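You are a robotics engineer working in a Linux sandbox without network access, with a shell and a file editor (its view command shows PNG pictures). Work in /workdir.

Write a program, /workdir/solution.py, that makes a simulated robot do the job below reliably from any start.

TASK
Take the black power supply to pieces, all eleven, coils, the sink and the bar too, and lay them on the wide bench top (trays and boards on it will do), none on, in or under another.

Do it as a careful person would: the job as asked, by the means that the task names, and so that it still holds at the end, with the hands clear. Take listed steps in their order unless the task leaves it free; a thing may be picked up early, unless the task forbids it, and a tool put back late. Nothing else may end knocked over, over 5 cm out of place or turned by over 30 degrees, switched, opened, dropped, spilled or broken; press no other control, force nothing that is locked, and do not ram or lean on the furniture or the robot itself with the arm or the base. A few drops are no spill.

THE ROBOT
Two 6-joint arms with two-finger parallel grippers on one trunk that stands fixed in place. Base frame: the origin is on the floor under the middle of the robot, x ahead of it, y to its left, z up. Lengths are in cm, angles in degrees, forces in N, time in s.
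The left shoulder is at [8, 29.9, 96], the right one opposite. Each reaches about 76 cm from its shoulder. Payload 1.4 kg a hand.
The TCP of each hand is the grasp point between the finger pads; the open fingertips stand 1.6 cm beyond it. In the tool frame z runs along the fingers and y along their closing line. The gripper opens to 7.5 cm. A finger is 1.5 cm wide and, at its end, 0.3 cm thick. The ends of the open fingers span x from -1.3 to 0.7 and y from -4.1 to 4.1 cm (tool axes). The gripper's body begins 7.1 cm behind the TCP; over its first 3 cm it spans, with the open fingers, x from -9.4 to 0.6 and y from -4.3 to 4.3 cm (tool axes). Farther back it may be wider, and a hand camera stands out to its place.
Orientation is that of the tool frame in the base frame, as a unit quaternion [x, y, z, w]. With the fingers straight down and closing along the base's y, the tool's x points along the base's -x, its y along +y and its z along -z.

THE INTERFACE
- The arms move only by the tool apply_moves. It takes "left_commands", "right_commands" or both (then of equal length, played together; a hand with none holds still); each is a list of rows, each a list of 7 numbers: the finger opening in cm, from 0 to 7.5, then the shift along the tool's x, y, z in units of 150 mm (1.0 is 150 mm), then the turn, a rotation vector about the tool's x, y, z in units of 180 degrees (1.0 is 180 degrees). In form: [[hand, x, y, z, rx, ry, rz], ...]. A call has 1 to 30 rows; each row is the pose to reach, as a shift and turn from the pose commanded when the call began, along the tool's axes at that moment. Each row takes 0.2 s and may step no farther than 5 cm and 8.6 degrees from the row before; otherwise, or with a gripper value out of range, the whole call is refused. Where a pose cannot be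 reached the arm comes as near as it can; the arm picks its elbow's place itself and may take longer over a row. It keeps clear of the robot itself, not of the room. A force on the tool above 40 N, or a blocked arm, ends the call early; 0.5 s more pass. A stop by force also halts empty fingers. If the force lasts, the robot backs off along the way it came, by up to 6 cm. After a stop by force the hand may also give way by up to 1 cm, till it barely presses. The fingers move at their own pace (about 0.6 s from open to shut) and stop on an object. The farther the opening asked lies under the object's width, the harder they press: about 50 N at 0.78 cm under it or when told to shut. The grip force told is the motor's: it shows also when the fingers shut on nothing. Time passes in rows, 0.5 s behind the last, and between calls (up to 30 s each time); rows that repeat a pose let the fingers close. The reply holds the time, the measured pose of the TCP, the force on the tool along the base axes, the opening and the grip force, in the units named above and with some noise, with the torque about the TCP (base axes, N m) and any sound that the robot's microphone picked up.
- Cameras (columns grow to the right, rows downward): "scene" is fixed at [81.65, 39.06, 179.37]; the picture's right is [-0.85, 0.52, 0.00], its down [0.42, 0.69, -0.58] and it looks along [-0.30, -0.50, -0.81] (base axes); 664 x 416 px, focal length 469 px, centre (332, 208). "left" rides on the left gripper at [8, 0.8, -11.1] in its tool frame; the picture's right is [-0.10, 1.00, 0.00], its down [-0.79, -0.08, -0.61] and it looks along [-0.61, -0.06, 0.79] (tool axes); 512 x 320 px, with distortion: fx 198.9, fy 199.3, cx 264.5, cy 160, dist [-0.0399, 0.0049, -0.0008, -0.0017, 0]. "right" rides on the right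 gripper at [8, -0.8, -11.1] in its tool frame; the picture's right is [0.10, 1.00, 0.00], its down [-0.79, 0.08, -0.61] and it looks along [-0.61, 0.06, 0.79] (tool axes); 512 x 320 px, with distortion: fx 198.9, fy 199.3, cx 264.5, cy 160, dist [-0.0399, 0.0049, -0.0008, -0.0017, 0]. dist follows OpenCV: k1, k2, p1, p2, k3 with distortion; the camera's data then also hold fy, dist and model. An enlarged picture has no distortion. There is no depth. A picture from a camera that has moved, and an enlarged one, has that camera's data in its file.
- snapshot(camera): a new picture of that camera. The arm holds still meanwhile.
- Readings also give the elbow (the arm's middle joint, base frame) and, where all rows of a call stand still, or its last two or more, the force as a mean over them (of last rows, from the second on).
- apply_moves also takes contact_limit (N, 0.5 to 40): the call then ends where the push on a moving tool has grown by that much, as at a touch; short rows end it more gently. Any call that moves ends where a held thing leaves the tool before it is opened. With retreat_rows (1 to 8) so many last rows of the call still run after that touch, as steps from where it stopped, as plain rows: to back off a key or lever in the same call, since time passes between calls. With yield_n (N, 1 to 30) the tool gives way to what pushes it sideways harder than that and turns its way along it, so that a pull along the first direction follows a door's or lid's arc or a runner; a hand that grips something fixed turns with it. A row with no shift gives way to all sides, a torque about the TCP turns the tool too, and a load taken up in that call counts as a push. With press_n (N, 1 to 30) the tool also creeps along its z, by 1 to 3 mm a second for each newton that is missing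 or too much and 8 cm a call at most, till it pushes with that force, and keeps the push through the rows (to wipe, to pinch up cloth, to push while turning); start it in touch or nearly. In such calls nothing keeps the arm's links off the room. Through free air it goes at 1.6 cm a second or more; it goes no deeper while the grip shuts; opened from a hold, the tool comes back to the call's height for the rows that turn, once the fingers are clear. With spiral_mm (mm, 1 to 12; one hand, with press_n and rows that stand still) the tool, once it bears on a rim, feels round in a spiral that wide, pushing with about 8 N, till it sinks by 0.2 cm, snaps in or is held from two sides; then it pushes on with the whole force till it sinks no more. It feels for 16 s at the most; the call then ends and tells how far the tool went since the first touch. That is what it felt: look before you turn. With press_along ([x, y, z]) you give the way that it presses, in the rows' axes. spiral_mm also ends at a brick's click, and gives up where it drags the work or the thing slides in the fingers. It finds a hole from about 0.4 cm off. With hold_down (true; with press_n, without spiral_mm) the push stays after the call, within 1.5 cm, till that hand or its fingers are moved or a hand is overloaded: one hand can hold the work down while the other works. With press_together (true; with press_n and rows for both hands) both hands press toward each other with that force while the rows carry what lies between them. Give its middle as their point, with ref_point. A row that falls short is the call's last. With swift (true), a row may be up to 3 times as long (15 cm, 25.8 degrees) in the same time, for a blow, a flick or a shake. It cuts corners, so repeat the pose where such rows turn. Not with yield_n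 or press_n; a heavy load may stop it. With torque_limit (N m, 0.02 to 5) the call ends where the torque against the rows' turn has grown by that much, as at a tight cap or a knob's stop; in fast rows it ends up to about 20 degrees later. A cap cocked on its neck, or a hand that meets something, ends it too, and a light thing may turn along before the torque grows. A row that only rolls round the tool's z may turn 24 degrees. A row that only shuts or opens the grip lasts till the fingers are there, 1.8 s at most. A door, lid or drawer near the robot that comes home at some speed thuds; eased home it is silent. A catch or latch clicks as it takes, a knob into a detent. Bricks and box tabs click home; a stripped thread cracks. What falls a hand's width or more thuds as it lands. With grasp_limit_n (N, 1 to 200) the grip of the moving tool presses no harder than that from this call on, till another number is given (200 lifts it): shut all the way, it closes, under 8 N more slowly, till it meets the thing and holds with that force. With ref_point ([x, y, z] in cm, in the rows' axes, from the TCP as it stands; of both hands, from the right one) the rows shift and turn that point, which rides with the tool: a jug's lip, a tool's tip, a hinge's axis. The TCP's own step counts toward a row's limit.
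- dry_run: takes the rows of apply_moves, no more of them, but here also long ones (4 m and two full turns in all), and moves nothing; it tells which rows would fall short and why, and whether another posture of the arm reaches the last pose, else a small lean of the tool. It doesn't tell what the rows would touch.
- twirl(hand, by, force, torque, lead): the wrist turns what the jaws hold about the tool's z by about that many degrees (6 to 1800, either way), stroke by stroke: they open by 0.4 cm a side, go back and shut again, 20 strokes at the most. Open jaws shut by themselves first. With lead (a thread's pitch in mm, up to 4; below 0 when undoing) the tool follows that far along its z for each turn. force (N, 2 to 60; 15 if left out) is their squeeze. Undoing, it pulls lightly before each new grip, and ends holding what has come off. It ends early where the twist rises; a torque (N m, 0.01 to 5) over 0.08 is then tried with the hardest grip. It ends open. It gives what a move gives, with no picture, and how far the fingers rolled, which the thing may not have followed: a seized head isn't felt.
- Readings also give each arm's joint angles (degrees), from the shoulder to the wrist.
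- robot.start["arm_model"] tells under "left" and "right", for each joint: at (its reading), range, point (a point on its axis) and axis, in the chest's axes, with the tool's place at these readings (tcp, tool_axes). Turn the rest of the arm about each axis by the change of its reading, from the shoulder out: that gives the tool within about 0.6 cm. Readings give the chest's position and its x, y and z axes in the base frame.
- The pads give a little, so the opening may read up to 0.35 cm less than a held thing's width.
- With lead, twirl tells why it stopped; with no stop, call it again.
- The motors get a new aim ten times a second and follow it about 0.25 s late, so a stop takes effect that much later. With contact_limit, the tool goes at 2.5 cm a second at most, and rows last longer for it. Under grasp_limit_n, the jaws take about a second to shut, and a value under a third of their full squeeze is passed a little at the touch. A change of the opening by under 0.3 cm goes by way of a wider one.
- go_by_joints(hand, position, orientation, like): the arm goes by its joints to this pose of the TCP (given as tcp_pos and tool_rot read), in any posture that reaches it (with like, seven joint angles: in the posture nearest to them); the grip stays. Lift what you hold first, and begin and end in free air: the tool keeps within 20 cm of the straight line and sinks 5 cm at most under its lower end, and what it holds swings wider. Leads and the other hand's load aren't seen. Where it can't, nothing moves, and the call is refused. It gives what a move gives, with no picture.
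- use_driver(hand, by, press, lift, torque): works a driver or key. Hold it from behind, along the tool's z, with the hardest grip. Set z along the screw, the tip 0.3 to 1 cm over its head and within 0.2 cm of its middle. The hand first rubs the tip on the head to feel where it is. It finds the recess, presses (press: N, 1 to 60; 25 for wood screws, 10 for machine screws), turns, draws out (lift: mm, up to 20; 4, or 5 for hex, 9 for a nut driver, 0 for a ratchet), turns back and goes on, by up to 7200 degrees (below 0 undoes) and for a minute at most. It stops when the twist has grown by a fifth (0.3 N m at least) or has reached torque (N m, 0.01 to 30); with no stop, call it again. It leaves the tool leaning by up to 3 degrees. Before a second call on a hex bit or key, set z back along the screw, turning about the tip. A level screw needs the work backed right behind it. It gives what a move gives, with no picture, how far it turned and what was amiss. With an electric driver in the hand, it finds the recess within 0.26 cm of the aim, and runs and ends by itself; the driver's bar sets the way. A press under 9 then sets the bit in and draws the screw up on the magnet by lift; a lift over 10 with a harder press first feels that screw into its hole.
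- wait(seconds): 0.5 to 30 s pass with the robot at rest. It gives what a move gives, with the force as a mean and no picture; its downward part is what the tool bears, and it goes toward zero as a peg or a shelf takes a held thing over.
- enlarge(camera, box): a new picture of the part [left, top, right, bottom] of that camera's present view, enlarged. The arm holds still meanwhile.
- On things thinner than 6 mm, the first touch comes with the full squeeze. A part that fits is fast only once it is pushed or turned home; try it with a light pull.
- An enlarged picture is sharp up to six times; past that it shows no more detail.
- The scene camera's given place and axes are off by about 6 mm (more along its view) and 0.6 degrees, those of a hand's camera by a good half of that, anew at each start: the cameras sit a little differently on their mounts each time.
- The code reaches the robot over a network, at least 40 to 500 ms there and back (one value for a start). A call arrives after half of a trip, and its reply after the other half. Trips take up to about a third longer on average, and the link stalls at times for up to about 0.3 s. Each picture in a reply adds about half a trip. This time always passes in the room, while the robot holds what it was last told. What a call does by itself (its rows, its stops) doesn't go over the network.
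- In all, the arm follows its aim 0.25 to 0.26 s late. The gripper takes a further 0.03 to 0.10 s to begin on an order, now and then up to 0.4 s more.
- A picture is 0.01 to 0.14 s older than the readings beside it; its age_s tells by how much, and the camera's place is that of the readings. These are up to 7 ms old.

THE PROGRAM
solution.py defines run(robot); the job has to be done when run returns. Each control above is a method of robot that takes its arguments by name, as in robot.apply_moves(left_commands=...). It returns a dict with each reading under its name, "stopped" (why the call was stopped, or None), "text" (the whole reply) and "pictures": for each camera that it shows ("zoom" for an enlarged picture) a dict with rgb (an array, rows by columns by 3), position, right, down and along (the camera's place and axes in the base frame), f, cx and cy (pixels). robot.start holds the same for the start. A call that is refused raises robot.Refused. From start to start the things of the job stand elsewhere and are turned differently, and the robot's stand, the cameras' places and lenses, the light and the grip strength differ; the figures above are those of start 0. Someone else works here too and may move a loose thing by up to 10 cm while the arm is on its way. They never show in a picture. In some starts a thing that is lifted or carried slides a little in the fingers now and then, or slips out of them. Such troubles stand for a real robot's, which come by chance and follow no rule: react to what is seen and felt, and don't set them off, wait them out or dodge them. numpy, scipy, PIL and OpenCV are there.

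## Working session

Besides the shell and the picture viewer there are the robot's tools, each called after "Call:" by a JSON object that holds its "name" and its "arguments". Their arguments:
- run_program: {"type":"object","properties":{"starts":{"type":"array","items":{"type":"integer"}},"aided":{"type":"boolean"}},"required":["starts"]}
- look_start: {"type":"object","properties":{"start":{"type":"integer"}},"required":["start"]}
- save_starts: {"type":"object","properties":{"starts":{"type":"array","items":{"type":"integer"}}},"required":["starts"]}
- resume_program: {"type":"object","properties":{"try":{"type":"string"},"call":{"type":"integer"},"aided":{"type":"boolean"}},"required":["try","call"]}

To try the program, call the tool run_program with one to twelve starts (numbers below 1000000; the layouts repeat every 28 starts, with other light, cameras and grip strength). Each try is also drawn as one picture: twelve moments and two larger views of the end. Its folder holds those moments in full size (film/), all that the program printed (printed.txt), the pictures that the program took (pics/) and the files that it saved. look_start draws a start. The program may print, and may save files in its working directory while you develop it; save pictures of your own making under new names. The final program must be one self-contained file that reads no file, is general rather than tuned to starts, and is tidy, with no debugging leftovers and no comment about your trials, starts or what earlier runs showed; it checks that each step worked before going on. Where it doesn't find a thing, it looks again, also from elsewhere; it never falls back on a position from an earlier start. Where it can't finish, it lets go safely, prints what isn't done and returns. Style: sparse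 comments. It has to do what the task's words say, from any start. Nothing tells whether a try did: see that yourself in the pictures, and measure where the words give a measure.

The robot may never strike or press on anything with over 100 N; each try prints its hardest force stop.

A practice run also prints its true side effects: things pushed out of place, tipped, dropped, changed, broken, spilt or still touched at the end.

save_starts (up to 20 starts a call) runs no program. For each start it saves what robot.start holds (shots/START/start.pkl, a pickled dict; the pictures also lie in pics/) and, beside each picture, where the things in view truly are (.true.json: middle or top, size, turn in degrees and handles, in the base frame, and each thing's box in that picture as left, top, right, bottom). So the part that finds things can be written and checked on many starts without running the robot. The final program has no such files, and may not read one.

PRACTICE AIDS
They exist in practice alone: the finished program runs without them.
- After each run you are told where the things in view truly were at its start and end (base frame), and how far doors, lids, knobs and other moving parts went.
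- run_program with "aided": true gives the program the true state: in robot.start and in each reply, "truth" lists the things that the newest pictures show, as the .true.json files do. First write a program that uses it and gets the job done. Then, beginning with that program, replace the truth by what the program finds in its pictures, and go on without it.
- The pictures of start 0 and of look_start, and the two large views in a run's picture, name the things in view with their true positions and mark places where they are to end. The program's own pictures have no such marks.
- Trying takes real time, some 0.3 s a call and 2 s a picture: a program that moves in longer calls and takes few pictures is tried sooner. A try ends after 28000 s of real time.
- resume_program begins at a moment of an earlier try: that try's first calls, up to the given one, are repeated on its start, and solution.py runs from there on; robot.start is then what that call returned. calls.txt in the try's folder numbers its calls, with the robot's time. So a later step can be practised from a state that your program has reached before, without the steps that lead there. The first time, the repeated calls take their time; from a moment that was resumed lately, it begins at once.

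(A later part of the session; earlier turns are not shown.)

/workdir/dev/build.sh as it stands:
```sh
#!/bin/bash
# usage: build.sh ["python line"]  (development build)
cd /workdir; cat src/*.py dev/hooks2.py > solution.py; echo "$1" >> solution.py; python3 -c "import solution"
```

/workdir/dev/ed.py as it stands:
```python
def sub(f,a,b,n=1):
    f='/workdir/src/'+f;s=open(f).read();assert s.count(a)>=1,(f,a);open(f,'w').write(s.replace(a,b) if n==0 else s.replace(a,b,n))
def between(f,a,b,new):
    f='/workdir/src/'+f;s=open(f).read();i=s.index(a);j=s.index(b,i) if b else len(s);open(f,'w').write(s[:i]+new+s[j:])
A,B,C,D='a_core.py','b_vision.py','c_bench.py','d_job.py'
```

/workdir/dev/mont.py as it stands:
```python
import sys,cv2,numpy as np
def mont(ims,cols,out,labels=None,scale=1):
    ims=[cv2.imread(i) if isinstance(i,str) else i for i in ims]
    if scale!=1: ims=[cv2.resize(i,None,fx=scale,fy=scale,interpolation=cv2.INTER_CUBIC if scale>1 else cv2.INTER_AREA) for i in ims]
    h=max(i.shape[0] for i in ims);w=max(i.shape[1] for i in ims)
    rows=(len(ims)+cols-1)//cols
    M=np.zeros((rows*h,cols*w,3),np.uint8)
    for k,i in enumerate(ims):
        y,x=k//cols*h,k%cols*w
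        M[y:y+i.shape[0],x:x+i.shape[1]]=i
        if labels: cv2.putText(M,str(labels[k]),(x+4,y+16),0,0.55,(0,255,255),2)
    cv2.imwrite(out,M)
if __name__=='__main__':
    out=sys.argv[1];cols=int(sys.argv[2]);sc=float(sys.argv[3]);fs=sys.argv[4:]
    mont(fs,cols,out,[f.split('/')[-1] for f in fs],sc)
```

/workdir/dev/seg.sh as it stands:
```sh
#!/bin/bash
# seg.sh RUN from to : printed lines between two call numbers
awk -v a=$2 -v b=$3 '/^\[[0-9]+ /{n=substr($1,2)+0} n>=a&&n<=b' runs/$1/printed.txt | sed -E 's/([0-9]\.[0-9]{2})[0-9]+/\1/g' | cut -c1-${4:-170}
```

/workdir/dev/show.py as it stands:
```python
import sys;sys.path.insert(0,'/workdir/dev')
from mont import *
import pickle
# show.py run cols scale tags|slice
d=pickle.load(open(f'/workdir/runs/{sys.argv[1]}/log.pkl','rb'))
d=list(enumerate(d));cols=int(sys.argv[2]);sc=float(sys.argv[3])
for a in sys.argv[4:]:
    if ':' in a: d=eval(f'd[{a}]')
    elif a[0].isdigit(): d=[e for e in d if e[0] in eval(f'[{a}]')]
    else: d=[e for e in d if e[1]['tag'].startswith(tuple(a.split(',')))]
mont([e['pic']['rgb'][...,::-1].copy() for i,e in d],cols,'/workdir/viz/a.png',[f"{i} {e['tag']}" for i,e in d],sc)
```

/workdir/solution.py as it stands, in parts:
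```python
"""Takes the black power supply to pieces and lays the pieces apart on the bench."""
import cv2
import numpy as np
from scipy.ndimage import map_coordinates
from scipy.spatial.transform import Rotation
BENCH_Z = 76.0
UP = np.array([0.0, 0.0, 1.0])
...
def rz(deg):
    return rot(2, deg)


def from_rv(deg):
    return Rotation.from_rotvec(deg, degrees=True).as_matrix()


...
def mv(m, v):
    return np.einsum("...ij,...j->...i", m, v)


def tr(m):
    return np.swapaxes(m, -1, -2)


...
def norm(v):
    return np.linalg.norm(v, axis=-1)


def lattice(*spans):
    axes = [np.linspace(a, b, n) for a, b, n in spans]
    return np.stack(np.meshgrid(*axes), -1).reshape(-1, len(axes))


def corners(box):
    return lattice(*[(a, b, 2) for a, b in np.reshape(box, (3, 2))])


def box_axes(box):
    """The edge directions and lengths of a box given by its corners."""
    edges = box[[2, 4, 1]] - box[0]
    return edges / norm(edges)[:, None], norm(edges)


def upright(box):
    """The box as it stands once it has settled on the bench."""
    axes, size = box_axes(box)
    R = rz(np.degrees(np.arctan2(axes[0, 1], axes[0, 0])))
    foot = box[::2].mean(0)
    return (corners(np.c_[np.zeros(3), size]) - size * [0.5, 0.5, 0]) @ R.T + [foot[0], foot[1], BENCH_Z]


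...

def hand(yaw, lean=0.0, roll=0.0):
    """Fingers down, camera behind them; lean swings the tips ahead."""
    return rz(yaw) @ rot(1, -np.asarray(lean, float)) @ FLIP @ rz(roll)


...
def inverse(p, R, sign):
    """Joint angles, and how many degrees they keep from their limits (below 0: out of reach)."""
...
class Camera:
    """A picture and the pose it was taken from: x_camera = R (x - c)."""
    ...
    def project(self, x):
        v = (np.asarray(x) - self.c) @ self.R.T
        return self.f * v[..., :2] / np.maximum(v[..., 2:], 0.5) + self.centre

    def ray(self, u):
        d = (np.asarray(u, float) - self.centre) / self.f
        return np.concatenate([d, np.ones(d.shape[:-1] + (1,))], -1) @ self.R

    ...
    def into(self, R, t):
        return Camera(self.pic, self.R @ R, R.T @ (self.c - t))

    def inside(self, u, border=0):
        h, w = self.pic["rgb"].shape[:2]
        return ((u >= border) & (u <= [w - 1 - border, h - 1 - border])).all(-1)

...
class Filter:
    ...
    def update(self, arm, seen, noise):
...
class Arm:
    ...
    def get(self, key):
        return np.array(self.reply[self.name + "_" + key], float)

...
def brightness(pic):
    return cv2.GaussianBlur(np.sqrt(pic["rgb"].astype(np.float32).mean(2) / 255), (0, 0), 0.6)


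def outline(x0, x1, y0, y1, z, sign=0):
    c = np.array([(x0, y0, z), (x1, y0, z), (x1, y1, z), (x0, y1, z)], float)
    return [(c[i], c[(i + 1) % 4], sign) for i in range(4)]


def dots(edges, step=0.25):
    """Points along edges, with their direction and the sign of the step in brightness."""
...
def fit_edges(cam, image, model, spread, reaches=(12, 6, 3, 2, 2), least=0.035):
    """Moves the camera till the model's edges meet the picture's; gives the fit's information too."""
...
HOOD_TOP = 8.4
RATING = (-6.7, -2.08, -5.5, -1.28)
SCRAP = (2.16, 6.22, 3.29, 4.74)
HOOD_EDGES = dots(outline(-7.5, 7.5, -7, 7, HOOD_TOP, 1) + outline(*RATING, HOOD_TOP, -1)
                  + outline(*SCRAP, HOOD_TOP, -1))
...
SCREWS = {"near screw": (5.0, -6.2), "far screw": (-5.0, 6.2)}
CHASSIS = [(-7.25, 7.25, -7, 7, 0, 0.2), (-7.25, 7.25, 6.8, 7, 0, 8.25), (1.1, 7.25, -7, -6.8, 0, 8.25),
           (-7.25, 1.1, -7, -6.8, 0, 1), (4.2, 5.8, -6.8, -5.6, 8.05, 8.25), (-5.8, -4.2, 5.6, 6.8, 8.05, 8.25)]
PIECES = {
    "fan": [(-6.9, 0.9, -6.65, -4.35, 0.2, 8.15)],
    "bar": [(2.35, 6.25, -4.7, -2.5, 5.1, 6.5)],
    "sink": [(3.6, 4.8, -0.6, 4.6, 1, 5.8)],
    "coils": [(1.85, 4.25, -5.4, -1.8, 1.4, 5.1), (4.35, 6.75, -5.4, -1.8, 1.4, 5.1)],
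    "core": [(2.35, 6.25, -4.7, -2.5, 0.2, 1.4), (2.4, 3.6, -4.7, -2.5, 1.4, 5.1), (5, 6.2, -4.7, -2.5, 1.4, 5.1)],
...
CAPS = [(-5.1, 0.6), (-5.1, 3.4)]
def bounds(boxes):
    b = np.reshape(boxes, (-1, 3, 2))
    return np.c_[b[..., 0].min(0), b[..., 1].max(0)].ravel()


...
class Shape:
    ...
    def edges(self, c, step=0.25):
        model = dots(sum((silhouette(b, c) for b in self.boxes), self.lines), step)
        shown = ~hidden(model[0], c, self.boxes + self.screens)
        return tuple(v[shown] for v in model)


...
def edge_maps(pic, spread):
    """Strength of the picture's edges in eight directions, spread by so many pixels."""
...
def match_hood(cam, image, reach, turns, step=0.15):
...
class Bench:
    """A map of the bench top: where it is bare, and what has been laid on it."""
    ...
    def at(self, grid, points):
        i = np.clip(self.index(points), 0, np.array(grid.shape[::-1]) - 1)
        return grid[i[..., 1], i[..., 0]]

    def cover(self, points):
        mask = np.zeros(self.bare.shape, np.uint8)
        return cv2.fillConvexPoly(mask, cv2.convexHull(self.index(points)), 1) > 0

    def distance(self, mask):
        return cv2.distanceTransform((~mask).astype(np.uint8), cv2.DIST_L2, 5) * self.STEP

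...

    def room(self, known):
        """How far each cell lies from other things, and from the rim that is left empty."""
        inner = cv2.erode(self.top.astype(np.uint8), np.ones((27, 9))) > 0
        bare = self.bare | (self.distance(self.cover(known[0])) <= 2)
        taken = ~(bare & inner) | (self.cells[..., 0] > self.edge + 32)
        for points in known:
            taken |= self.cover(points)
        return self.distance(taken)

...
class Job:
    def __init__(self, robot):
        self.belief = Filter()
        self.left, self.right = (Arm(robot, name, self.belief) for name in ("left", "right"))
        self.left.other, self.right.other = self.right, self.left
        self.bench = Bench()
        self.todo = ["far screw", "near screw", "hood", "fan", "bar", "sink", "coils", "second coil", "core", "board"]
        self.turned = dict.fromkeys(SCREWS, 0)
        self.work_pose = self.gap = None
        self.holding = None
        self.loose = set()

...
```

```bash
cd /workdir; grep -E "sight r|held|=====|>> [^h]|hood " runs/021_start18/printed.txt | sed -E 's/([0-9]\.[0-9]{2})[0-9]+/\1/g' | cut -c1-170 | head -40; python3 - <<'EOF'
import pickle,sys
sys.path.insert(0,'/workdir')
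from solution import *
d=pickle.load(open('/workdir/runs/021_start18/log.pkl','rb'))
for i,e in enumerate(d):
    if e['side']=='right' and e['tag']=='sight':
        c=Camera(e['pic']);s=-1
        u, _, v = np.linalg.svd([[-0.0972 * s, 0.9953, 0], [-0.787, -0.077 * s, -0.612],[-0.6091, -0.0593 * s, 0.7909]]);R=c.R.T@(u@v);p=c.c-R@[8.04,-.78,-11.07]
        print(i,e['n'],p,inverse(p,R,-1)[0],e['x'][21:30])
EOF
python3 dev/show.py 021_start18 4 0.6 sight,stray -8: 2>/dev/null; ls runs/021_start18/film
```

```text
[20 24] ===== far screw [ 54.06  23.03 -71.17]
[108 155] ===== near screw [ 53.24  13.61 -99.21]
[155 242] ===== hood [ 53.2   13.66 -99.3 ]
[158 248] sight r score 0.86 share 0.56 surprise 8.6 [-3.14 -1.12 -0.6 ]
[160 251] sight r score 0.53 share 0.84 surprise 238.4 [1.72 1.05 0.29]
[162 252] sight r score 0.88 share 0.60 surprise 22.5 [0.06 0.05 0.03]
[166 258] hood right ((0, 0, 10.0), 180, 70)
[168 262] sight r score 0.91 share 0.60 surprise 8.7 [0.07 0.06 0.1 ]
[170 264] sight r score 0.79 share 0.98 surprise 2.5 [ 0.16 -0.06  0.15]
[178 274] hood up [-0.15 -0.03  0.18] [-0.77  0.36  0.15] [ 0.8  0.9 -2.8] 0.28
[179 276] hood up [-0.59 -0.38  2.93] [-2.25  3.46 -0.96] [-0.7  0.1 -4. ] 0.28
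[180 279] hood up [-0.09 -0.25  6.68] [-0.79  1.95  0.15] [-0.9 -0.4 -3. ] 0.28
[181 281] hood up [ 0.43  0.15 10.36] [ 0.53 -0.78 -0.38] [ 0.6 -0.2 -3. ] 0.28
[182 282] hood up [ 0.25  0.07 10.95] [ 0.46 -0.91 -0.17] [ 1.1  1.1 -2.3] 0.28
[182 282] lay hood [ 57.   -41.    85.82] turn -150.0
[187 296] ===== fan [  54.86   14.16 -100.31]
[192 306] sight r score 0.60 share 0.70 surprise 159.1 [1.38 1.57 0.1 ]
[195 311] sight r score 0.54 share 0.66 surprise 18.5 [-0.18 -0.09 -0.45]
[201 322] held [-0.1   0.12  0.15] [-0.22  0.32 -0.31] [-2.3 -2.1 13.9]
[219 354] ===== bar [ 54.49  12.93 -95.33]
[236 386] ===== sink [ 54.63  12.89 -95.33]
[253 415] ===== sink [ 54.64  12.87 -95.19]
[258 426] sight r score 0.54 share 0.65 surprise 203.0 [1.51 1.65 0.17]
[261 431] sight r score 0.53 share 0.65 surprise 8.1 [-0.12 -0.02 -0.13]
[265 440] held [-0.09  0.15  0.17] [-0.23  0.38 -0.32] [-2.5 -2.1 14.2]
[281 467] >> stopped in row 16 (left hand): the held thing left the tool; the commanded pose is now the measured one
14 158 [44.35 11.59 92.99] [ 51.27  46.94  54.95  44.24 110.29  26.92] [0. 0. 0. 0. 0. 0. 0. 0. 0.]
15 160 [49.51  4.78 93.43] [ 34.64  47.73  51.49  49.98  69.03 -30.3 ] [-0.36  0.31 -0.03 -0.89  2.59  2.93 -0.38  1.51 -0.15]
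16 162 [47.04  8.05 92.75] [42.75 45.09 57.8  42.44 89.15 -2.17] [-1.81  0.41 -0.02 -0.77 -1.17  1.23 -0.47  2.2  -0.05]
19 168 [47.07  8.12 93.42] [42.76 45.04 56.48 43.56 89.05 -2.27] [-1.89  0.6  -0.2  -1.14 -1.08  1.41 -0.58  2.1   0.11]
20 170 [53.66 12.86 94.42] [ 32.64  51.44  62.15   6.26  45.85 -22.45] [-1.99  0.67 -0.2  -1.23 -1.23  1.46 -0.61  2.09  0.19]
22 192 [49.22  4.54 93.01] [ 35.17  48.22  50.86  51.4   71.2  -29.12] [-2.04  0.99  0.27 -2.17 -1.47  1.41 -0.67  2.06  0.63]
23 195 [53.39  1.76 80.32] [19.79 63.96 66.62 14.97 45.64 44.68] [-2.07  0.93  0.24 -2.09 -1.56  1.43 -0.67  2.07  0.61]
34 258 [49.74  4.71 93.21] [ 35.05  50.73  45.77  54.3   71.32 -29.23] [-2.38  1.53  0.53 -2.2  -1.2   1.05 -0.87  2.22  0.13]
35 261 [53.66  1.66 80.56] [19.67 64.79 63.68 18.35 45.71 43.39] [-2.37  1.52  0.5  -2.16 -1.22  1.02 -0.87  2.22  0.15]
00_0s.png
01_24s.png
02_50s.png
03_73s.png
04_97s.png
05_122s.png
06_167s.png
07_208s.png
08_264s.png
09_331s.png
10_410s.png
11_505s.png
```

```bash
cd /workdir; cat dev/ov.py | head -30; python3 dev/ov.py 3 0.8 021_start18:158,160,162,242,246,271
```

```text
import sys;sys.path.insert(0,'/workdir');sys.path.insert(0,'/workdir/dev')
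from solution import *;from mont import mont;import pickle
# ov.py cols scale RUN:n,n ... : fitted model over the sight pictures (by call number)
ims=[];lab=[]
for a in sys.argv[3:]:
    r,ns=a.split(':');d=pickle.load(open(f'/workdir/runs/{r}/log.pkl','rb'))
    for n in map(int,ns.split(',')):
        e=[e for e in d if e['n']==n][0];cam=Camera(e['pic'],*e['seen'])
        m=HOOD_EDGES if 'hood' in e['todo'] else open_supply([k for k in PIECES if k in e['todo']]).edges(cam.c)
        im=cv2.resize(e['pic']['rgb'][...,::-1],None,fx=1.5,fy=1.5,interpolation=cv2.INTER_CUBIC)
        for u in cam.project(m[0]): cv2.circle(im,tuple(np.round((u+.5)*1.5-.5).astype(int)),1,(0,0,255),-1)
        ims.append(im);lab.append(f'{r} {n}')
mont(ims,int(sys.argv[1]),'/workdir/viz/a.png',lab,float(sys.argv[2]))Traceback (most recent call last):
  File "/workdir/dev/ov.py", line 8, in <module>
    e=[e for e in d if e['n']==n][0];cam=Camera(e['pic'],*e['seen'])
      ~~~~~~~~~~~~~~~~~~~~~~~~~~~^^^
IndexError: list index out of range
```

View /workdir/viz/a.png

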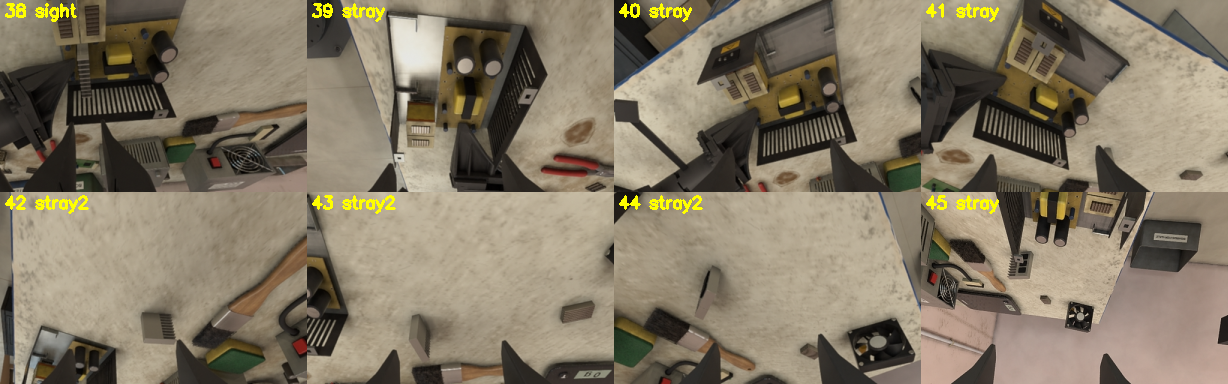

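```bash
cd /workdir; python3 dev/ov.py 3 0.6 021_start18:158,160,162,242,258,271; dev/seg.sh 021_start18 241 253
```

```text
[242 393] sight l score 0.42 share 0.60 surprise 1.7 [-0.09  0.03 -0.03]
[248 401] TROUBLE something is in the hand's way ['step:1291', 'take_out:1206', 'descend:920'] w 2.46 0.0
sink: something is in the hand's way
[253 415] ===== sink [ 54.64  12.87 -95.19]
```

View /workdir/viz/a.png

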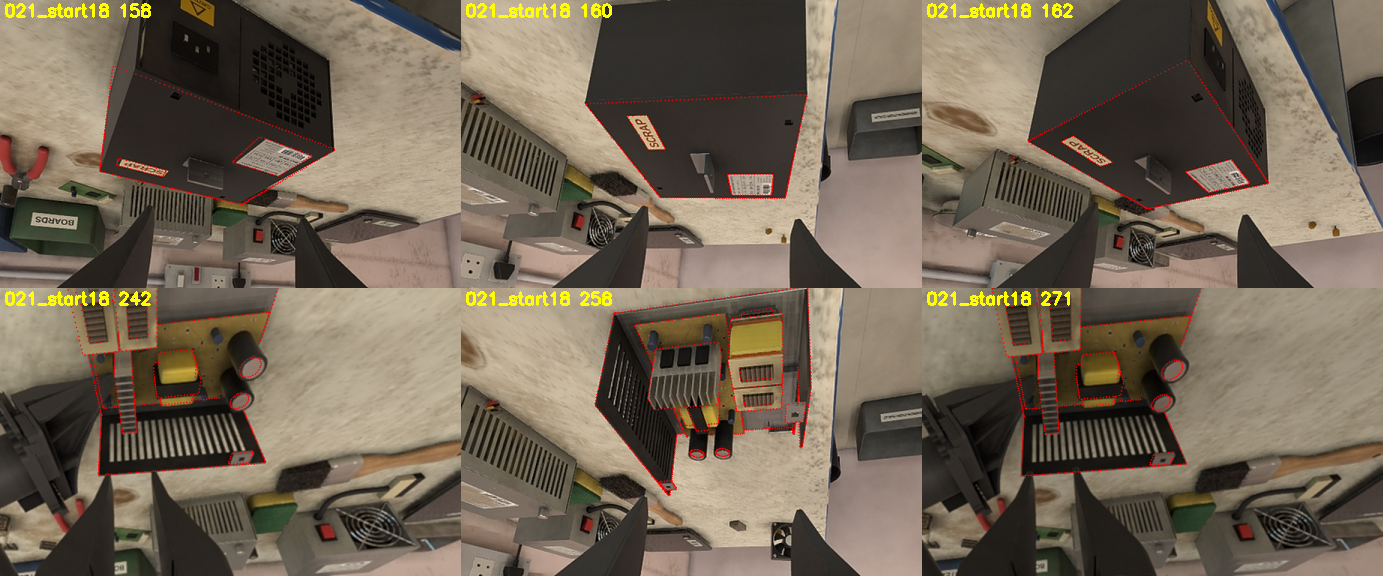

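```bash
cd /workdir; cat > /tmp/h.py <<'EOF'
import sys,pickle,glob
sys.path.insert(0,'/workdir')
from solution import *
LAB=dots(outline(*RATING, HOOD_TOP, -1)+ outline(*SCRAP, HOOD_TOP, -1));nl=len(LAB[0])
SP=np.diag([1.5, 1.5, 1.5, 4, 4, 4]) ** 2
N=0;LS=[]
for r in sorted(glob.glob('/workdir/runs/021_*')+glob.glob('/workdir/runs/019_*')):
    d=pickle.load(open(r+'/log.pkl','rb'))
    for e in [e for e in d if e['tag']=='sight' and 'hood' in e['todo']][1:]:
        x=e['x'];cam=Camera(e['pic'],*e['cam']).into(rz(x[44]),np.r_[x[42:44],76]);im=brightness(e['pic'])
        sc,cam=match_hood(cam,im,4,np.arange(-8,9,4))
        a,fa,_=fit_edges(cam,im,HOOD_EDGES,SP,(10,6,3,2,2))
        b,_,_=fit_edges(cam,im,LAB,SP,(10,6,3));b,fb,_=fit_edges(b,im,HOOD_EDGES,SP,(6,3,2,2))
        ins=b.inside(b.project(LAB[0])).sum();N+=1;LS.append(max(fa[-nl:].sum(),fb[-nl:].sum())/max(ins,1))
        if abs(int(fa.sum())-int(fb.sum()))>12 or LS[-1]<.75: print(r[-11:],e['n'],e['side'][0],'%.2f'%sc,fa.sum(),fb.sum(),'labels',fa[-nl:].sum(),fb[-nl:].sum(),ins,a.c-b.c)
print(N,np.percentile(LS,[1,5,50]))
EOF
time python3 /tmp/h.py | tail -50
```

```text
019_start13 8 l 0.88 234 235 labels 74 75 110 [-0.  0. -0.]
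019_start13 10 l 0.90 221 222 labels 73 74 110 [0. 0. 0.]
019_start13 12 l 0.93 241 239 labels 73 71 110 [ 0.01 -0.    0.  ]
019_start13 18 l 0.90 227 227 labels 74 74 110 [0. 0. 0.]
019_start13 20 l 0.85 230 230 labels 80 80 110 [ 0. -0.  0.]
019_start13 32 l 0.90 242 242 labels 72 72 110 [ 0.01 -0.    0.  ]
019_start13 97 l 0.91 245 245 labels 73 73 110 [0. 0. 0.]
019_start13 101 l 0.88 202 202 labels 54 54 110 [ 0. -0.  0.]
019_start13 160 r 0.91 244 244 labels 78 78 110 [ 0. -0. -0.]
019_start18 159 r 0.86 199 257 labels 79 110 110 [-2.37 -0.39 -0.35]
019_start22 22 l 0.26 17 21 labels 7 17 79 [-0.2   0.18 -0.15]
019_start22 147 r 0.85 210 210 labels 60 60 110 [ 0.   -0.   -0.01]
019_start22 149 r 0.92 246 246 labels 70 70 110 [-0. -0. -0.]
019_start22 151 r 0.93 179 178 labels 60 60 110 [ 0. -0. -0.]
019_start22 157 r 0.92 173 173 labels 60 60 110 [ 0. -0. -0.]
019_start25 10 l 0.88 233 233 labels 75 75 110 [ 0. -0. -0.]
019_start25 12 l 0.91 214 214 labels 65 65 110 [ 0. -0. -0.]
019_start25 18 l 0.91 228 228 labels 71 71 110 [ 0.01 -0.    0.  ]
019_start25 20 l 0.88 216 217 labels 65 66 110 [ 0. -0.  0.]
019_start25 31 l 0.89 240 240 labels 71 71 110 [ 0. -0.  0.]
019_start25 107 l 0.90 243 245 labels 70 72 110 [ 0. -0.  0.]
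019_start25 111 l 0.86 191 191 labels 54 54 110 [ 0. -0. -0.]
019_start26 8 l 0.43 35 40 labels 29 30 110 [-0.23 -0.    1.06]
/019_start4 8 l 0.28 40 32 labels 13 16 110 [0.06 0.26 0.23]
/019_start8 165 r 0.92 242 242 labels 71 71 110 [-0. -0. -0.]
/019_start8 169 r 0.93 220 220 labels 79 79 110 [ 0. -0. -0.]
/019_start8 175 r 0.94 213 212 labels 73 72 110 [ 0. -0. -0.]
/019_start9 154 r 0.83 231 231 labels 60 60 110 [-0.  0.  0.]
/019_start9 156 r 0.94 247 246 labels 71 70 110 [ 0. -0. -0.]
/019_start9 158 r 0.93 186 186 labels 60 60 110 [ 0. -0. -0.]
/019_start9 164 r 0.94 184 184 labels 59 59 110 [ 0. -0. -0.]
/019_start9 166 r 0.87 225 225 labels 82 82 110 [ 0. -0. -0.]
021_start11 140 r 0.91 247 247 labels 76 76 110 [-0. -0. -0.]
021_start11 152 r 0.90 228 228 labels 71 71 110 [ 0.  0. -0.]
021_start18 158 r 0.86 192 255 labels 77 110 110 [-2.46 -0.4  -0.37]
/021_start2 8 l 0.89 218 217 labels 73 72 110 [-0.01  0.01 -0.01]
/021_start2 10 l 0.90 232 232 labels 69 69 110 [0. 0. 0.]
/021_start2 12 l 0.92 229 236 labels 59 66 110 [0.01 0.   0.01]
/021_start2 18 l 0.90 229 229 labels 68 68 110 [0. 0. 0.]
/021_start2 20 l 0.89 210 210 labels 67 67 110 [-0.  0. -0.]
/021_start2 32 l 0.88 230 228 labels 67 65 110 [0.01 0.   0.  ]
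/021_start2 85 l 0.90 234 233 labels 67 66 110 [0.01 0.   0.  ]
/021_start2 89 l 0.90 180 180 labels 52 52 106 [ 0. -0.  0.]
021_start22 22 l 0.24 17 22 labels 5 16 80 [-0.01 -0.11 -0.05]
021_start22 146 l 0.22 15 22 labels 4 17 76 [-0.17 -0.06  0.06]
021_start22 165 l 0.21 17 22 labels 4 16 79 [-0.08 -0.35 -0.24]
021_start22 201 l 0.22 13 22 labels 4 16 78 [-0.32 -0.39 -0.18]
021_start22 220 l 0.20 15 21 labels 6 16 75 [-0.31 -0.11  0.45]
021_start26 8 l 0.43 37 37 labels 32 32 110 [-0.06 -0.01 -0.01]
355 [0.21 0.58 1.  ]
real	0m59.484s
user	0m58.336s
sys	0m0.715s
```

```bash
cd /workdir; python3 - <<'EOF'
import pickle,sys,cv2
sys.path[:0]=['/workdir','/workdir/dev']
from solution import *
from mont import mont
ims=[]
for r in ['019_start4','019_start5','019_start9']:
    d=pickle.load(open(f'runs/{r}/log.pkl','rb'))
    e=[x for x in d if x['tag']=='sight' and 'far screw' in x['todo']][2];c=Camera(e['pic'],*e['seen'])
    u=c.project(np.r_[SCREWS['near screw'],9.2]).astype(int);ims.append(cv2.resize(np.pad(e['pic']['rgb'],((40,40),(40,40),(0,0)))[u[1]+10:u[1]+70,u[0]+10:u[0]+70,::-1],(240,240),interpolation=cv2.INTER_CUBIC))
d=pickle.load(open('runs/021_start18/log.pkl','rb'))
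e=[x for x in d if x['n']==162][0];ims.append(cv2.resize(e['pic']['rgb'][225:285,420:480,::-1],(240,240),interpolation=cv2.INTER_CUBIC))
mont(ims,4,'viz/a.png')
EOF
```

```text
(no output)
```

View /workdir/viz/a.png

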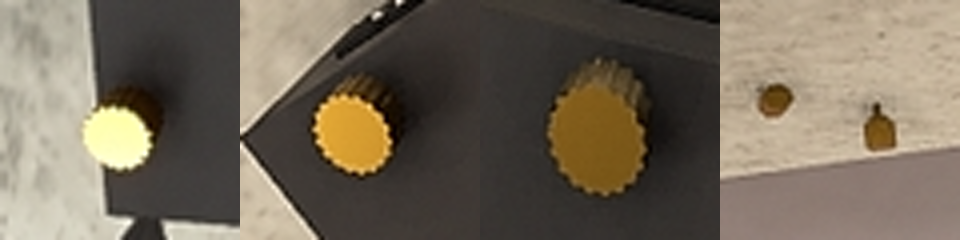

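```bash
cd /workdir; cp -r src dev/src_before_recovery; cat > src/c_search.py <<'EOF'


# Colours against the bench's, as logarithms: lightness, red over green, yellow over blue.
BLACK, GREY, BROWN = (-1.35, 0, -0.07), (-0.7, 0, -0.02), (-0.8, 0.08, 0.1)
BEIGE, YELLOW, RUST = (-0.4, 0.05, 0.18), (-0.5, 0.08, 0.72), (-1.0, 0.4, 0.85)
MUSTARD, WHITE = (-0.7, 0.12, 0.45), (-0.1, -0.01, -0.06)
BRASS = [(-0.6, 0.26, 1.0), (-1.5, 0.3, 0.9), (-0.2, 0.12, 0.6)]
SHADE = [(-0.25, 0.01, 0.04), (-0.6, 0.03, 0.09)]
TONE_STEP, TONE_BINS = np.array([0.2, 0.03, 0.05]), (16, 32, 32)


def likeness(tone, colours):
    total = 0
    for colour in colours:
        spread = np.array([0.33, 0.035, 0.05]) + np.abs(colour) * [0, 0.2, 0.1]
        total += np.exp(-0.5 * (((tone - colour) / spread) ** 2).sum(-1)) * (TONE_STEP / spread).prod() / 15.7
    return total / len(colours)


class Body:
    """A piece as coloured boxes, given at its seat in the supply, with points on its faces and edges."""

    def __init__(self, boxes, *colours):
        self.seat = corners(bounds(boxes)).mean(0)
        self.parts = [corners(b) - self.seat for b in boxes]
        self.hull = corners(bounds(boxes)) - self.seat
        self.colours = colours + colours[-1:] * (len(boxes) - len(colours))
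        self.size = box_axes(self.hull)[1]
        spacing = np.sqrt(self.size @ np.roll(self.size, 1) / 60)
        skin, rims, unit = [], [], np.eye(3)
        for part, box in enumerate(self.parts):
            size, middle = box_axes(box)[1], box.mean(0)
            n = np.maximum(np.round(size / spacing), 1).astype(int)
            cells = lattice(*[(-half, half, m) for half, m in zip(size * (n - 1) / n / 2, n)])
            for k, s in itertools.product(range(3), (-1, 1)):
                i, j = (k + 1) % 3, (k + 2) % 3
                for p in middle + np.unique(cells * (1 - unit[k]), axis=0) + s * unit[k] * size / 2:
                    if box_distance(p + 0.03 * s * unit[k], self.parts) > 0:
                        skin.append((p, s * unit[k] * (size / n)[[i, j]].prod(), part))
                for t, a in itertools.product((-1, 1), np.unique(cells[:, k])):
                    p = middle + a * unit[k] + (s * unit[i] + t * unit[j]) * size / 2
                    rims.append((p, unit[k] * size / n, s * unit[i], t * unit[j]))
        self.skin, self.normals, self.part = map(np.array, zip(*skin))
        self.rim, self.along, *self.sides = np.swapaxes(rims, 0, 1)


BODIES = {name: Body([(x - 0.58, x + 0.58, y - 0.58, y + 0.58, 8.5, 10)], BRASS) for name, (x, y) in SCREWS.items()}
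BODIES.update({
    "hood": Body([(*RATING, 8.4, 8.45), (*SCRAP, 8.4, 8.45), (-1.6, 1.6, -0.12, 0.12, 8.4, 10.6),
                  (-7.5, 7.5, -7, 7, 8.3, 8.4), (-7.5, -7.4, -7, 7, 0.3, 8.3), (7.4, 7.5, -7, 7, 0.3, 8.3)],
                 [WHITE], [BEIGE], [GREY, BLACK, WHITE], [BLACK]),
    "fan": Body(PIECES["fan"], [BLACK]),
    "bar": Body(PIECES["bar"], [BROWN]),
    "sink": Body(PIECES["sink"], [GREY, GREY, BLACK]),
    "coils": Body(PIECES["coils"][:1], [BEIGE, YELLOW, YELLOW, RUST]),
    "second coil": Body(PIECES["coils"][1:], [BEIGE, YELLOW, YELLOW, RUST]),
    "core": Body(PIECES["core"], [BROWN]),
    "board": Body(PIECES["board"] + [(x - 0.8, x + 0.8, y - 0.8, y + 0.8, 1, 4.4) for x, y in CAPS],
                  [MUSTARD], [BLACK, YELLOW], [YELLOW], [BLACK]),
})


class View:
    """A picture weighed pixel by pixel: does it look more like the body than like the known thing it should show?"""

    def __init__(self, cam, body, solids, bench):
        self.cam, self.body, self.edges = cam, body, edge_maps(cam.pic, 1)
        rgb = np.log(cv2.resize(cam.pic["rgb"].astype(np.float32), None, fx=0.5, fy=0.5,
                                interpolation=cv2.INTER_AREA) + 12)
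        rays = cam.ray(np.dstack(np.indices(rgb.shape[:2])[::-1]) * 2 + 0.5)
        self.depth = (BENCH_Z - cam.c[2]) / np.minimum(rays[..., 2], -0.01)
        bare, clutter, fingers = -1, -2, -3
        shown = np.where(bench.at(bench.clutter(), cam.c + rays * self.depth[..., None]), clutter, bare)
        for i, box in enumerate(solids):
            axes, size = box_axes(box)
            d, c = rays @ axes.T + 1e-9, axes @ (box.mean(0) - cam.c)
            near, far = (c / d - np.abs(size / 2 / d)).max(2), (c / d + np.abs(size / 2 / d)).min(2)
            hit = (0 < near) & (near < far) & (near < self.depth)
            self.depth[hit], shown[hit] = near[hit], i
        across, down = np.moveaxis(rays @ cam.R[:2].T, 2, 0)
        shown[(down > 0.02) & (np.abs(np.abs(across) - 0.24 - 0.5 * down) < 0.04 + 0.45 * down)] = fingers
        self.depth[shown == fingers] = 0
        white = np.median(rgb[shown == bare], 0) if np.sum(shown == bare) > 300 else np.percentile(rgb, 80, (0, 1))
        tone = (rgb - white) @ [[1 / 3, 1, 0.5], [1 / 3, -1, 0.5], [1 / 3, 0, -1]]
        bins = np.ravel_multi_index((tone / TONE_STEP + [12, 10, 7]).astype(int).T, TONE_BINS, mode="clip").T
        usual = 0.8 * likeness(tone, SHADE) * (shown == bare)
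        for label in np.unique(shown):
            counts = np.bincount(bins[shown == label], minlength=np.prod(TONE_BINS)).reshape(TONE_BINS)
            near = cv2.dilate((shown == label).astype(np.uint8), np.ones((5, 5)))
            usual = np.maximum(usual, near * gaussian_filter(counts / counts.sum(), 1.0).ravel()[bins])
        odds = [np.log((likeness(tone, colours) + 1e-4) / (usual + 1e-4)) for colours in body.colours]
        self.odds = np.clip(np.array(odds) + 0.7, -1.2, np.where(shown == clutter, 0.3, 2))

    def lookup(self, points):
        """Rows, columns, whether the points show, and the points in the camera's axes."""
        v = (points - self.cam.c) @ self.cam.R.T
        u = self.cam.f * v[..., :2] / np.maximum(v[..., 2:], 0.5) + self.cam.centre + 0.5
        inside = self.cam.inside(u, 1)
        column, row = np.moveaxis((u * inside[..., None]).astype(np.int32), -1, 0)
        return row, column, inside & (v[..., 2] < self.depth[row // 2, column // 2] + 0.5), v

    def score(self, R, t, edges=True):
        body, eye = self.body, mv(tr(R), self.cam.c - t)
        row, column, shows, _ = self.lookup(body.skin @ tr(R) + t[:, None])
        facing = np.maximum(eye @ body.normals.T - (body.skin * body.normals).sum(1), 0) / norm(eye)[:, None]
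        total = (np.where(shows, self.odds[body.part, row // 2, column // 2], -0.3) * facing).sum(1)
        total /= norm(body.normals).sum() / 4
        if edges:
            row, column, shows, v = self.lookup(body.rim @ tr(R) + t[:, None])
            d = body.along @ tr(self.cam.R @ R)
            d = d[..., :2] - v[..., :2] * d[..., 2:] / v[..., 2:]
            direction = np.round(np.arctan2(d[..., 1], d[..., 0]) / np.pi * 8 + 4).astype(int) % 8
            shows &= np.not_equal(*[eye @ side.T > (body.rim * side).sum(1) for side in body.sides])
            total += ((self.edges[direction, row, column] - 0.15) * shows * norm(d)).sum(1) / norm(body.along).sum() * 2.5
        return total


def search(cams, body, solids, bench, centre, reach):
    """The body's likeliest resting pose near the centre: its score, turn and place."""
    rng, views = np.random.default_rng(0), [View(cam, body, solids, bench) for cam in cams]
    span = reach + np.ceil(body.size.max() / 2)
    grid = lattice(*[(-span, span, int(4 * span) + 1)] * 2, (0, 20, 41)) + [*centre[:2], BENCH_Z]
    field = box_distance(grid, solids)
    gaps = field.reshape(int(4 * span) + 1, -1, 41).swapaxes(0, 1)

    def score(R, t, edges):
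        # t holds the place, then a small shift for the error of each view.
        seen = [view.score(R, t[:, 0] + t[:, k], edges) - 0.4 * norm(t[:, k]) ** 2 for k, view in enumerate(views, 1)]
        points = np.vstack([body.skin, *body.parts]) @ tr(R) + t[:, :1]
        i = np.clip(np.round((points - grid[0]) * 2).astype(int), 0, np.array(gaps.shape) - 1)
        gap = np.minimum(gaps[i[..., 0], i[..., 1], i[..., 2]], points[..., 2] - BENCH_Z).min(1)
        tilt = np.arccos(np.minimum(np.abs(R[:, 2]).max(1), 1))
        return np.mean(seen, 0) - 0.5 * np.maximum(np.abs(gap) - 0.3, 0) - 0.4 * np.minimum(tilt, 0.25)

    support = np.minimum(field, grid[:, 2] - BENCH_Z)
    places = grid[(support > 0.2) & (support < body.size.max() / 2 + 0.5) & (norm((grid - centre)[:, :2]) < reach)]
    votes = 0
    for view in views:
        row, column, shows, _ = view.lookup(places)
        blur = int(np.median(body.size) * view.cam.f / norm(view.cam.c - centre) / 3) + 1
        votes += np.where(shows, cv2.blur(view.odds.max(0), (blur, blur))[row // 2, column // 2], -0.3)
    likely = places[np.argsort(-votes)[:int(500 + 60 * body.size.max() ** 2)]]
    t = np.zeros((2400, len(views) + 1, 3))
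    t[:, 0] = likely[(rng.random(len(t)) ** 2 * len(likely)).astype(int)]
    R = Rotation.random(len(t), rng).as_matrix()
    R[::2] = rz(rng.uniform(0, 360, len(t) // 2)) @ rng.choice(Rotation.create_group("O").as_matrix(), len(t) // 2)
    for count, rounds, stride in ((2400, 2, 1), (600, 8, 0.7), (200, 24, 0.45), (60, 60, 0.25), (16, 100, 0.1)):
        fine = count < 600
        best = score(R, t, fine)
        order = np.argsort(-best)[:count]
        R, t, best = R[order], t[order], best[order]
        spread = np.c_[[0.3 + body.size.max() / 8] + [0.5 * fine] * len(views)]
        for _ in range(rounds):
            scale = stride * rng.random((count, 1))
            S = from_rv(rng.normal(0, 30, (count, 3)) * scale) @ R
            s = t + rng.normal(0, 1, t.shape) * scale[..., None] * spread
            new = score(S, s, fine)
            better = new > best
            R[better], t[better], best[better] = S[better], s[better], new[better]
    return best.max(), R[best.argmax()], t[best.argmax(), 0]
EOF
python3 - <<'EOF'
import sys;sys.path.insert(0,'/workdir/dev')
from ed import *
sub(A,"import cv2\n","import itertools\n\nimport cv2\n")
sub(A,"import map_coordinates","import gaussian_filter, map_coordinates")
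between(A,"def upright(box):","def hand(yaw",'''def levelling(box):
    """The least turn that brings a face of the box level."""
    axes = box_axes(box)[0]
    normal = axes[np.argmax(np.abs(axes[:, 2]))]
    pivot = np.cross(normal * np.sign(normal[2]), UP)
    return from_rv(pivot / (norm(pivot) + 1e-9) * np.degrees(np.arcsin(norm(pivot))))


def upright(box):
    """The box as it stands once it has settled on the bench."""
    axes, size = box_axes(box)
    order = np.roll(np.arange(3), 2 - np.argmax(np.abs(axes[:, 2])))
    axes, size = axes[order], size[order]
    R = rz(np.degrees(np.arctan2(axes[0, 1], axes[0, 0])))
    foot = box.mean(0) - axes[2] * np.sign(axes[2, 2]) * size[2] / 2
    return (corners(np.c_[np.zeros(3), size]) - size * [0.5, 0.5, 0]) @ R.T + [foot[0], foot[1], BENCH_Z]


def box_distance(points, boxes):
    """How far each point lies outside the nearest box (below 0: inside)."""
    least = np.full(points.shape[:-1], 99.0)
    for box in boxes:
        axes, size = box_axes(box)
        d = np.abs((points - box.mean(0)) @ axes.T) - size / 2
        least = np.minimum(least, norm(np.maximum(d, 0)) + np.minimum(d.max(-1), 0))
    return least


def clearance(points, boxes):
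    return min(points[..., 2].min() - BENCH_Z, box_distance(points, boxes).min())


''')
sub(C,'''    def room(self, known):''','''    def clutter(self):
        """Cells that were seen to be something other than bare bench, or that lie beside a laid piece."""
        other = self.seen & ~self.bare | (self.cells[..., 0] < self.edge)
        for box in self.laid.values():
            other = other | (self.distance(self.cover(box)) < 1.2)
        return other

    def room(self, known):''')
EOF
cat > dev/search_test.py <<'EOF'
import sys,pickle,time,glob,re
sys.path[:0]=['/workdir','/workdir/dev']
from solution import *
from mont import mont
def things_of(s):
    T=s['truth'];return T.get('things',[]) if isinstance(T,dict) else T or []
def case(r,tag='stray'):
    d=pickle.load(open(f'/workdir/runs/{r}/log.pkl','rb'))
    e=[x for x in d if x['tag'] in tag.split(',') and x['side']=='left']
    todo=e[0]['todo'];name=todo[0];x=e[0]['x'];Rs,ts=rz(x[44]),np.r_[x[42:44],76]
    st=sorted(glob.glob(f'/workdir/runs/{r}/state_*.pkl'),key=lambda f:int(re.findall(r'(\d+)\.pkl',f)[0]))[-1]
    bench=Bench();bench.__dict__.update(pickle.load(open(st,'rb'))[1])
    W=lambda b:b@Rs.T+ts
    rest=[n for n in todo[1:] if n!='second coil' or 'coils' in todo[1:]]
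    known=[W(corners(b)) for b in CHASSIS]+[W(b+BODIES[n].seat) for n in rest for b in BODIES[n].parts]+list(bench.laid.values())
    if r.startswith('021') and name!='hood': known.append(W(corners((8,24,-4,9,0,13))))
    cams=[Camera(s['pic'],*s['cam']) for s in e]
    key={'coils':'coil','board':'circuit','hood':'black supply hood'}.get(name,name);tru={}
    for s in e:
        for t in things_of(s):
            if key in t['name']: tru[tuple(t['centre'])]=t
    ch=[t['centre'] for s in d[::-1] for t in things_of(s) if 'chassis' in t['name']][0]
    off=np.r_[ts[:2]-ch[:2],0]
    return name,cams,known,bench,ts,[(np.array(k)+off,t['yaw'],t['tilt']) for k,t in tru.items()]
def draw(im,cam,box,col):
    u=cam.project(box)
    for a in range(8):
        for b in (1,2,4):
            if not a&b: cv2.line(im,tuple((u[a]*8).astype(int)),tuple((u[a|b]*8).astype(int)),col,1,cv2.LINE_AA,3)
if __name__=='__main__':
    ims=[]
    for a in sys.argv[1:]:
        r,_,tag=a.partition(':');name,cams,known,bench,ts,tru=case(r,tag or 'stray');body=BODIES[name]
        centre=ts if not tag and r.startswith('021') else tru[0][0]+[3,-2,0]
        if r.startswith(('019','020')): cams=cams[3:]
        found=[]
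        for _ in range(2 if name=='coils' else 1):
            t0=time.time();s,R,t=search(cams,body,known+found,bench,centre,15)
            found+=[b@R.T+t for b in body.parts]
            print(a,name,'score %.2f'%s,t,'tilt %.0f'%np.degrees(np.arccos(R[2,2])),'%.1fs'%(time.time()-t0),'| truth',tru)
        s,R,t=search(cams,body,known+[b for b in found]+[body.hull*1.2@R.T+t],bench,centre,15);print('      second best %.2f'%s,t)
        for k,c in enumerate(cams[:3]):
            im=c.pic['rgb'][...,::-1].copy()
            for b in found: draw(im,c,b,(0,255,0))
            ims.append(im)
        ims.append(cv2.cvtColor(cv2.resize(((View(cams[1],body,known,bench).odds[-1]+2)*63).astype(np.uint8),None,fx=2,fy=2),cv2.COLOR_GRAY2BGR))
    mont(ims,4,'/workdir/viz/a.png',None,0.6)
EOF
dev/build.sh ""; python3 dev/search_test.py 021_start14 021_start18:stray2 021_start11 021_start12 019_start21 019_start8 021_start1
```

```text
021_start14 bar score 1.43 [40.61  4.82 77.33] tilt 4 6.9s | truth [(array([40.76,  4.51, 77.1 ]), 87.0, 161)]
      second best 0.27 [40.79 -3.94 81.66]
021_start18:stray2 sink score 1.48 [76.15 30.29 76.7 ] tilt 92 7.0s | truth [(array([65.35, 29.47, 78.6 ]), -75.0, 90)]
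      second best 0.73 [64.67 30.46 78.35]
021_start11 hood score -0.09 [42.73  1.27 91.39] tilt 99 12.9s | truth [(array([42.6 ,  2.63, 81.4 ]), -102.0, 0)]
      second best -0.23 [56.34 -5.33 88.76]
021_start12 hood score 0.12 [48.35 -1.69 91.77] tilt 90 12.1s | truth [(array([43.4 , -1.62, 84.5 ]), -96.0, 34)]
      second best -0.24 [34.92  2.19 92.89]
019_start21 fan score 1.65 [70.73 47.94 77.19] tilt 89 7.6s | truth [(array([59.47, 43.86, 80.  ]), -23.0, 0)]
      second best 1.50 [59.09 44.33 79.72]
019_start8 fan score 3.04 [46.27 46.9  77.15] tilt 90 6.8s | truth [(array([47.64, 45.62, 77.2 ]), -4.0, 90)]
      second best 1.29 [46.38 46.81 77.33]
021_start1 board score 1.15 [39.67  8.42 78.44] tilt 4 9.2s | truth [(array([40.18,  8.67, 78.8 ]), -75.0, 7)]
      second best -0.20 [56.93  1.84 81.32]
```

View /workdir/viz/a.png

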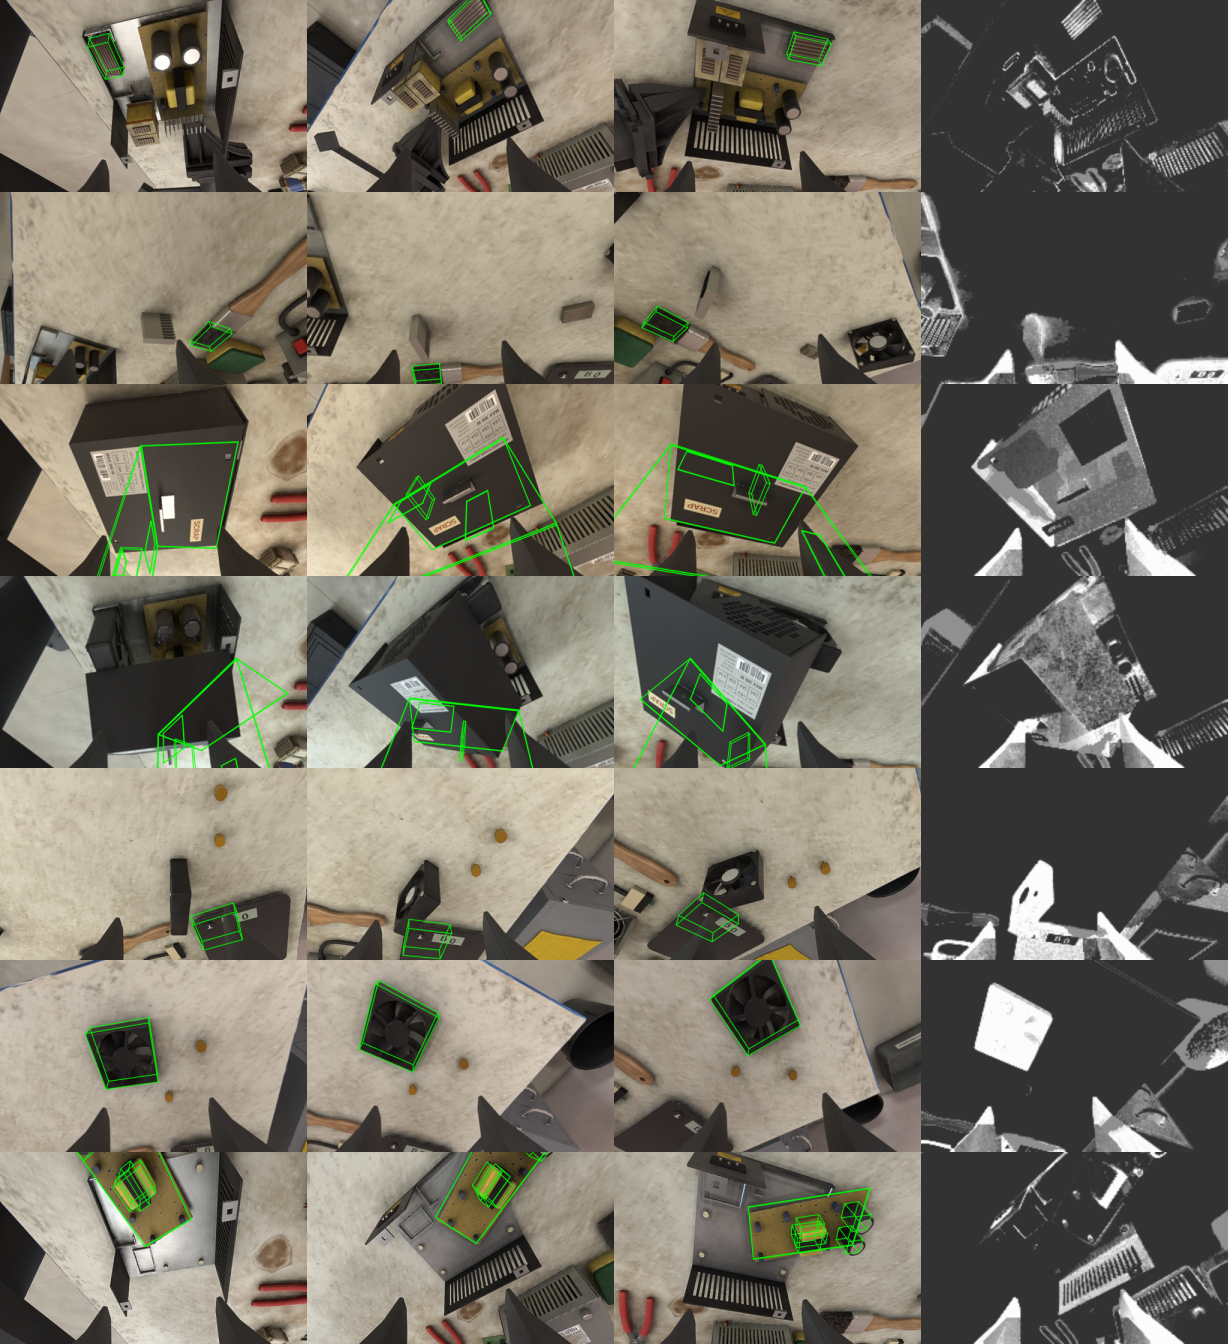

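```bash
cd /workdir; python3 - <<'EOF'
import sys;sys.path.insert(0,'/workdir/dev')
from ed import *
E='c_search.py'
between(C,"    def clutter(self):","    def room(",'''    def clutter(self, supply):
        """Cells that are not known to be bare bench, or that lie beside a laid piece."""
        other = ~self.bare & (self.seen | (self.distance(self.cover(supply)) > 5))
        for box in self.laid.values():
            other |= self.distance(self.cover(box)) < 1.2
        return other

''')
sub(E,"bench.at(bench.clutter(), cam.c","bench.at(bench.clutter(solids[0]), cam.c")
sub(E,"shown[(down > 0.02) & (np.abs(np.abs(across) - 0.24 - 0.5 * down) < 0.04 + 0.45 * down)] = fingers",
 "shown[(down > -0.05) & (np.abs(np.abs(across) - 0.28 - 0.5 * down) < 0.08 + 0.5 * down)] = fingers")
between(E,"    likely = places[","    R = Rotation.random",'''    chance = np.exp(votes / (0.25 + body.size.max() / 8))
    t = np.zeros((2400, len(views) + 1, 3))
    t[:, 0] = rng.choice(places, len(t), p=chance / chance.sum())
''')
sub(E,"    for count, rounds, stride in","    R[::4] = rz(rng.uniform(0, 360, len(t) // 4))\n    for count, rounds, stride in")
EOF
dev/build.sh ""; python3 dev/search_test.py 021_start18:stray2 021_start11 021_start12 019_start21
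```

```text
021_start18:stray2 sink score 0.66 [64.69 30.2  78.41] tilt 89 8.3s | truth [(array([65.35, 29.47, 78.6 ]), -75.0, 90)]
      second best 0.56 [76.52 30.69 76.52]
021_start11 hood score 0.02 [41.85  3.13 82.32] tilt 8 12.5s | truth [(array([42.6 ,  2.63, 81.4 ]), -102.0, 0)]
      second best -0.15 [43.14  4.71 96.79]
021_start12 hood score -0.01 [49.41 -5.17 91.67] tilt 84 11.3s | truth [(array([43.4 , -1.62, 84.5 ]), -96.0, 34)]
      second best -0.23 [34.11 -9.48 87.86]
019_start21 fan score 1.22 [58.99 44.26 79.59] tilt 90 7.4s | truth [(array([59.47, 43.86, 80.  ]), -23.0, 0)]
      second best 0.13 [70.31 55.71 77.43]
```

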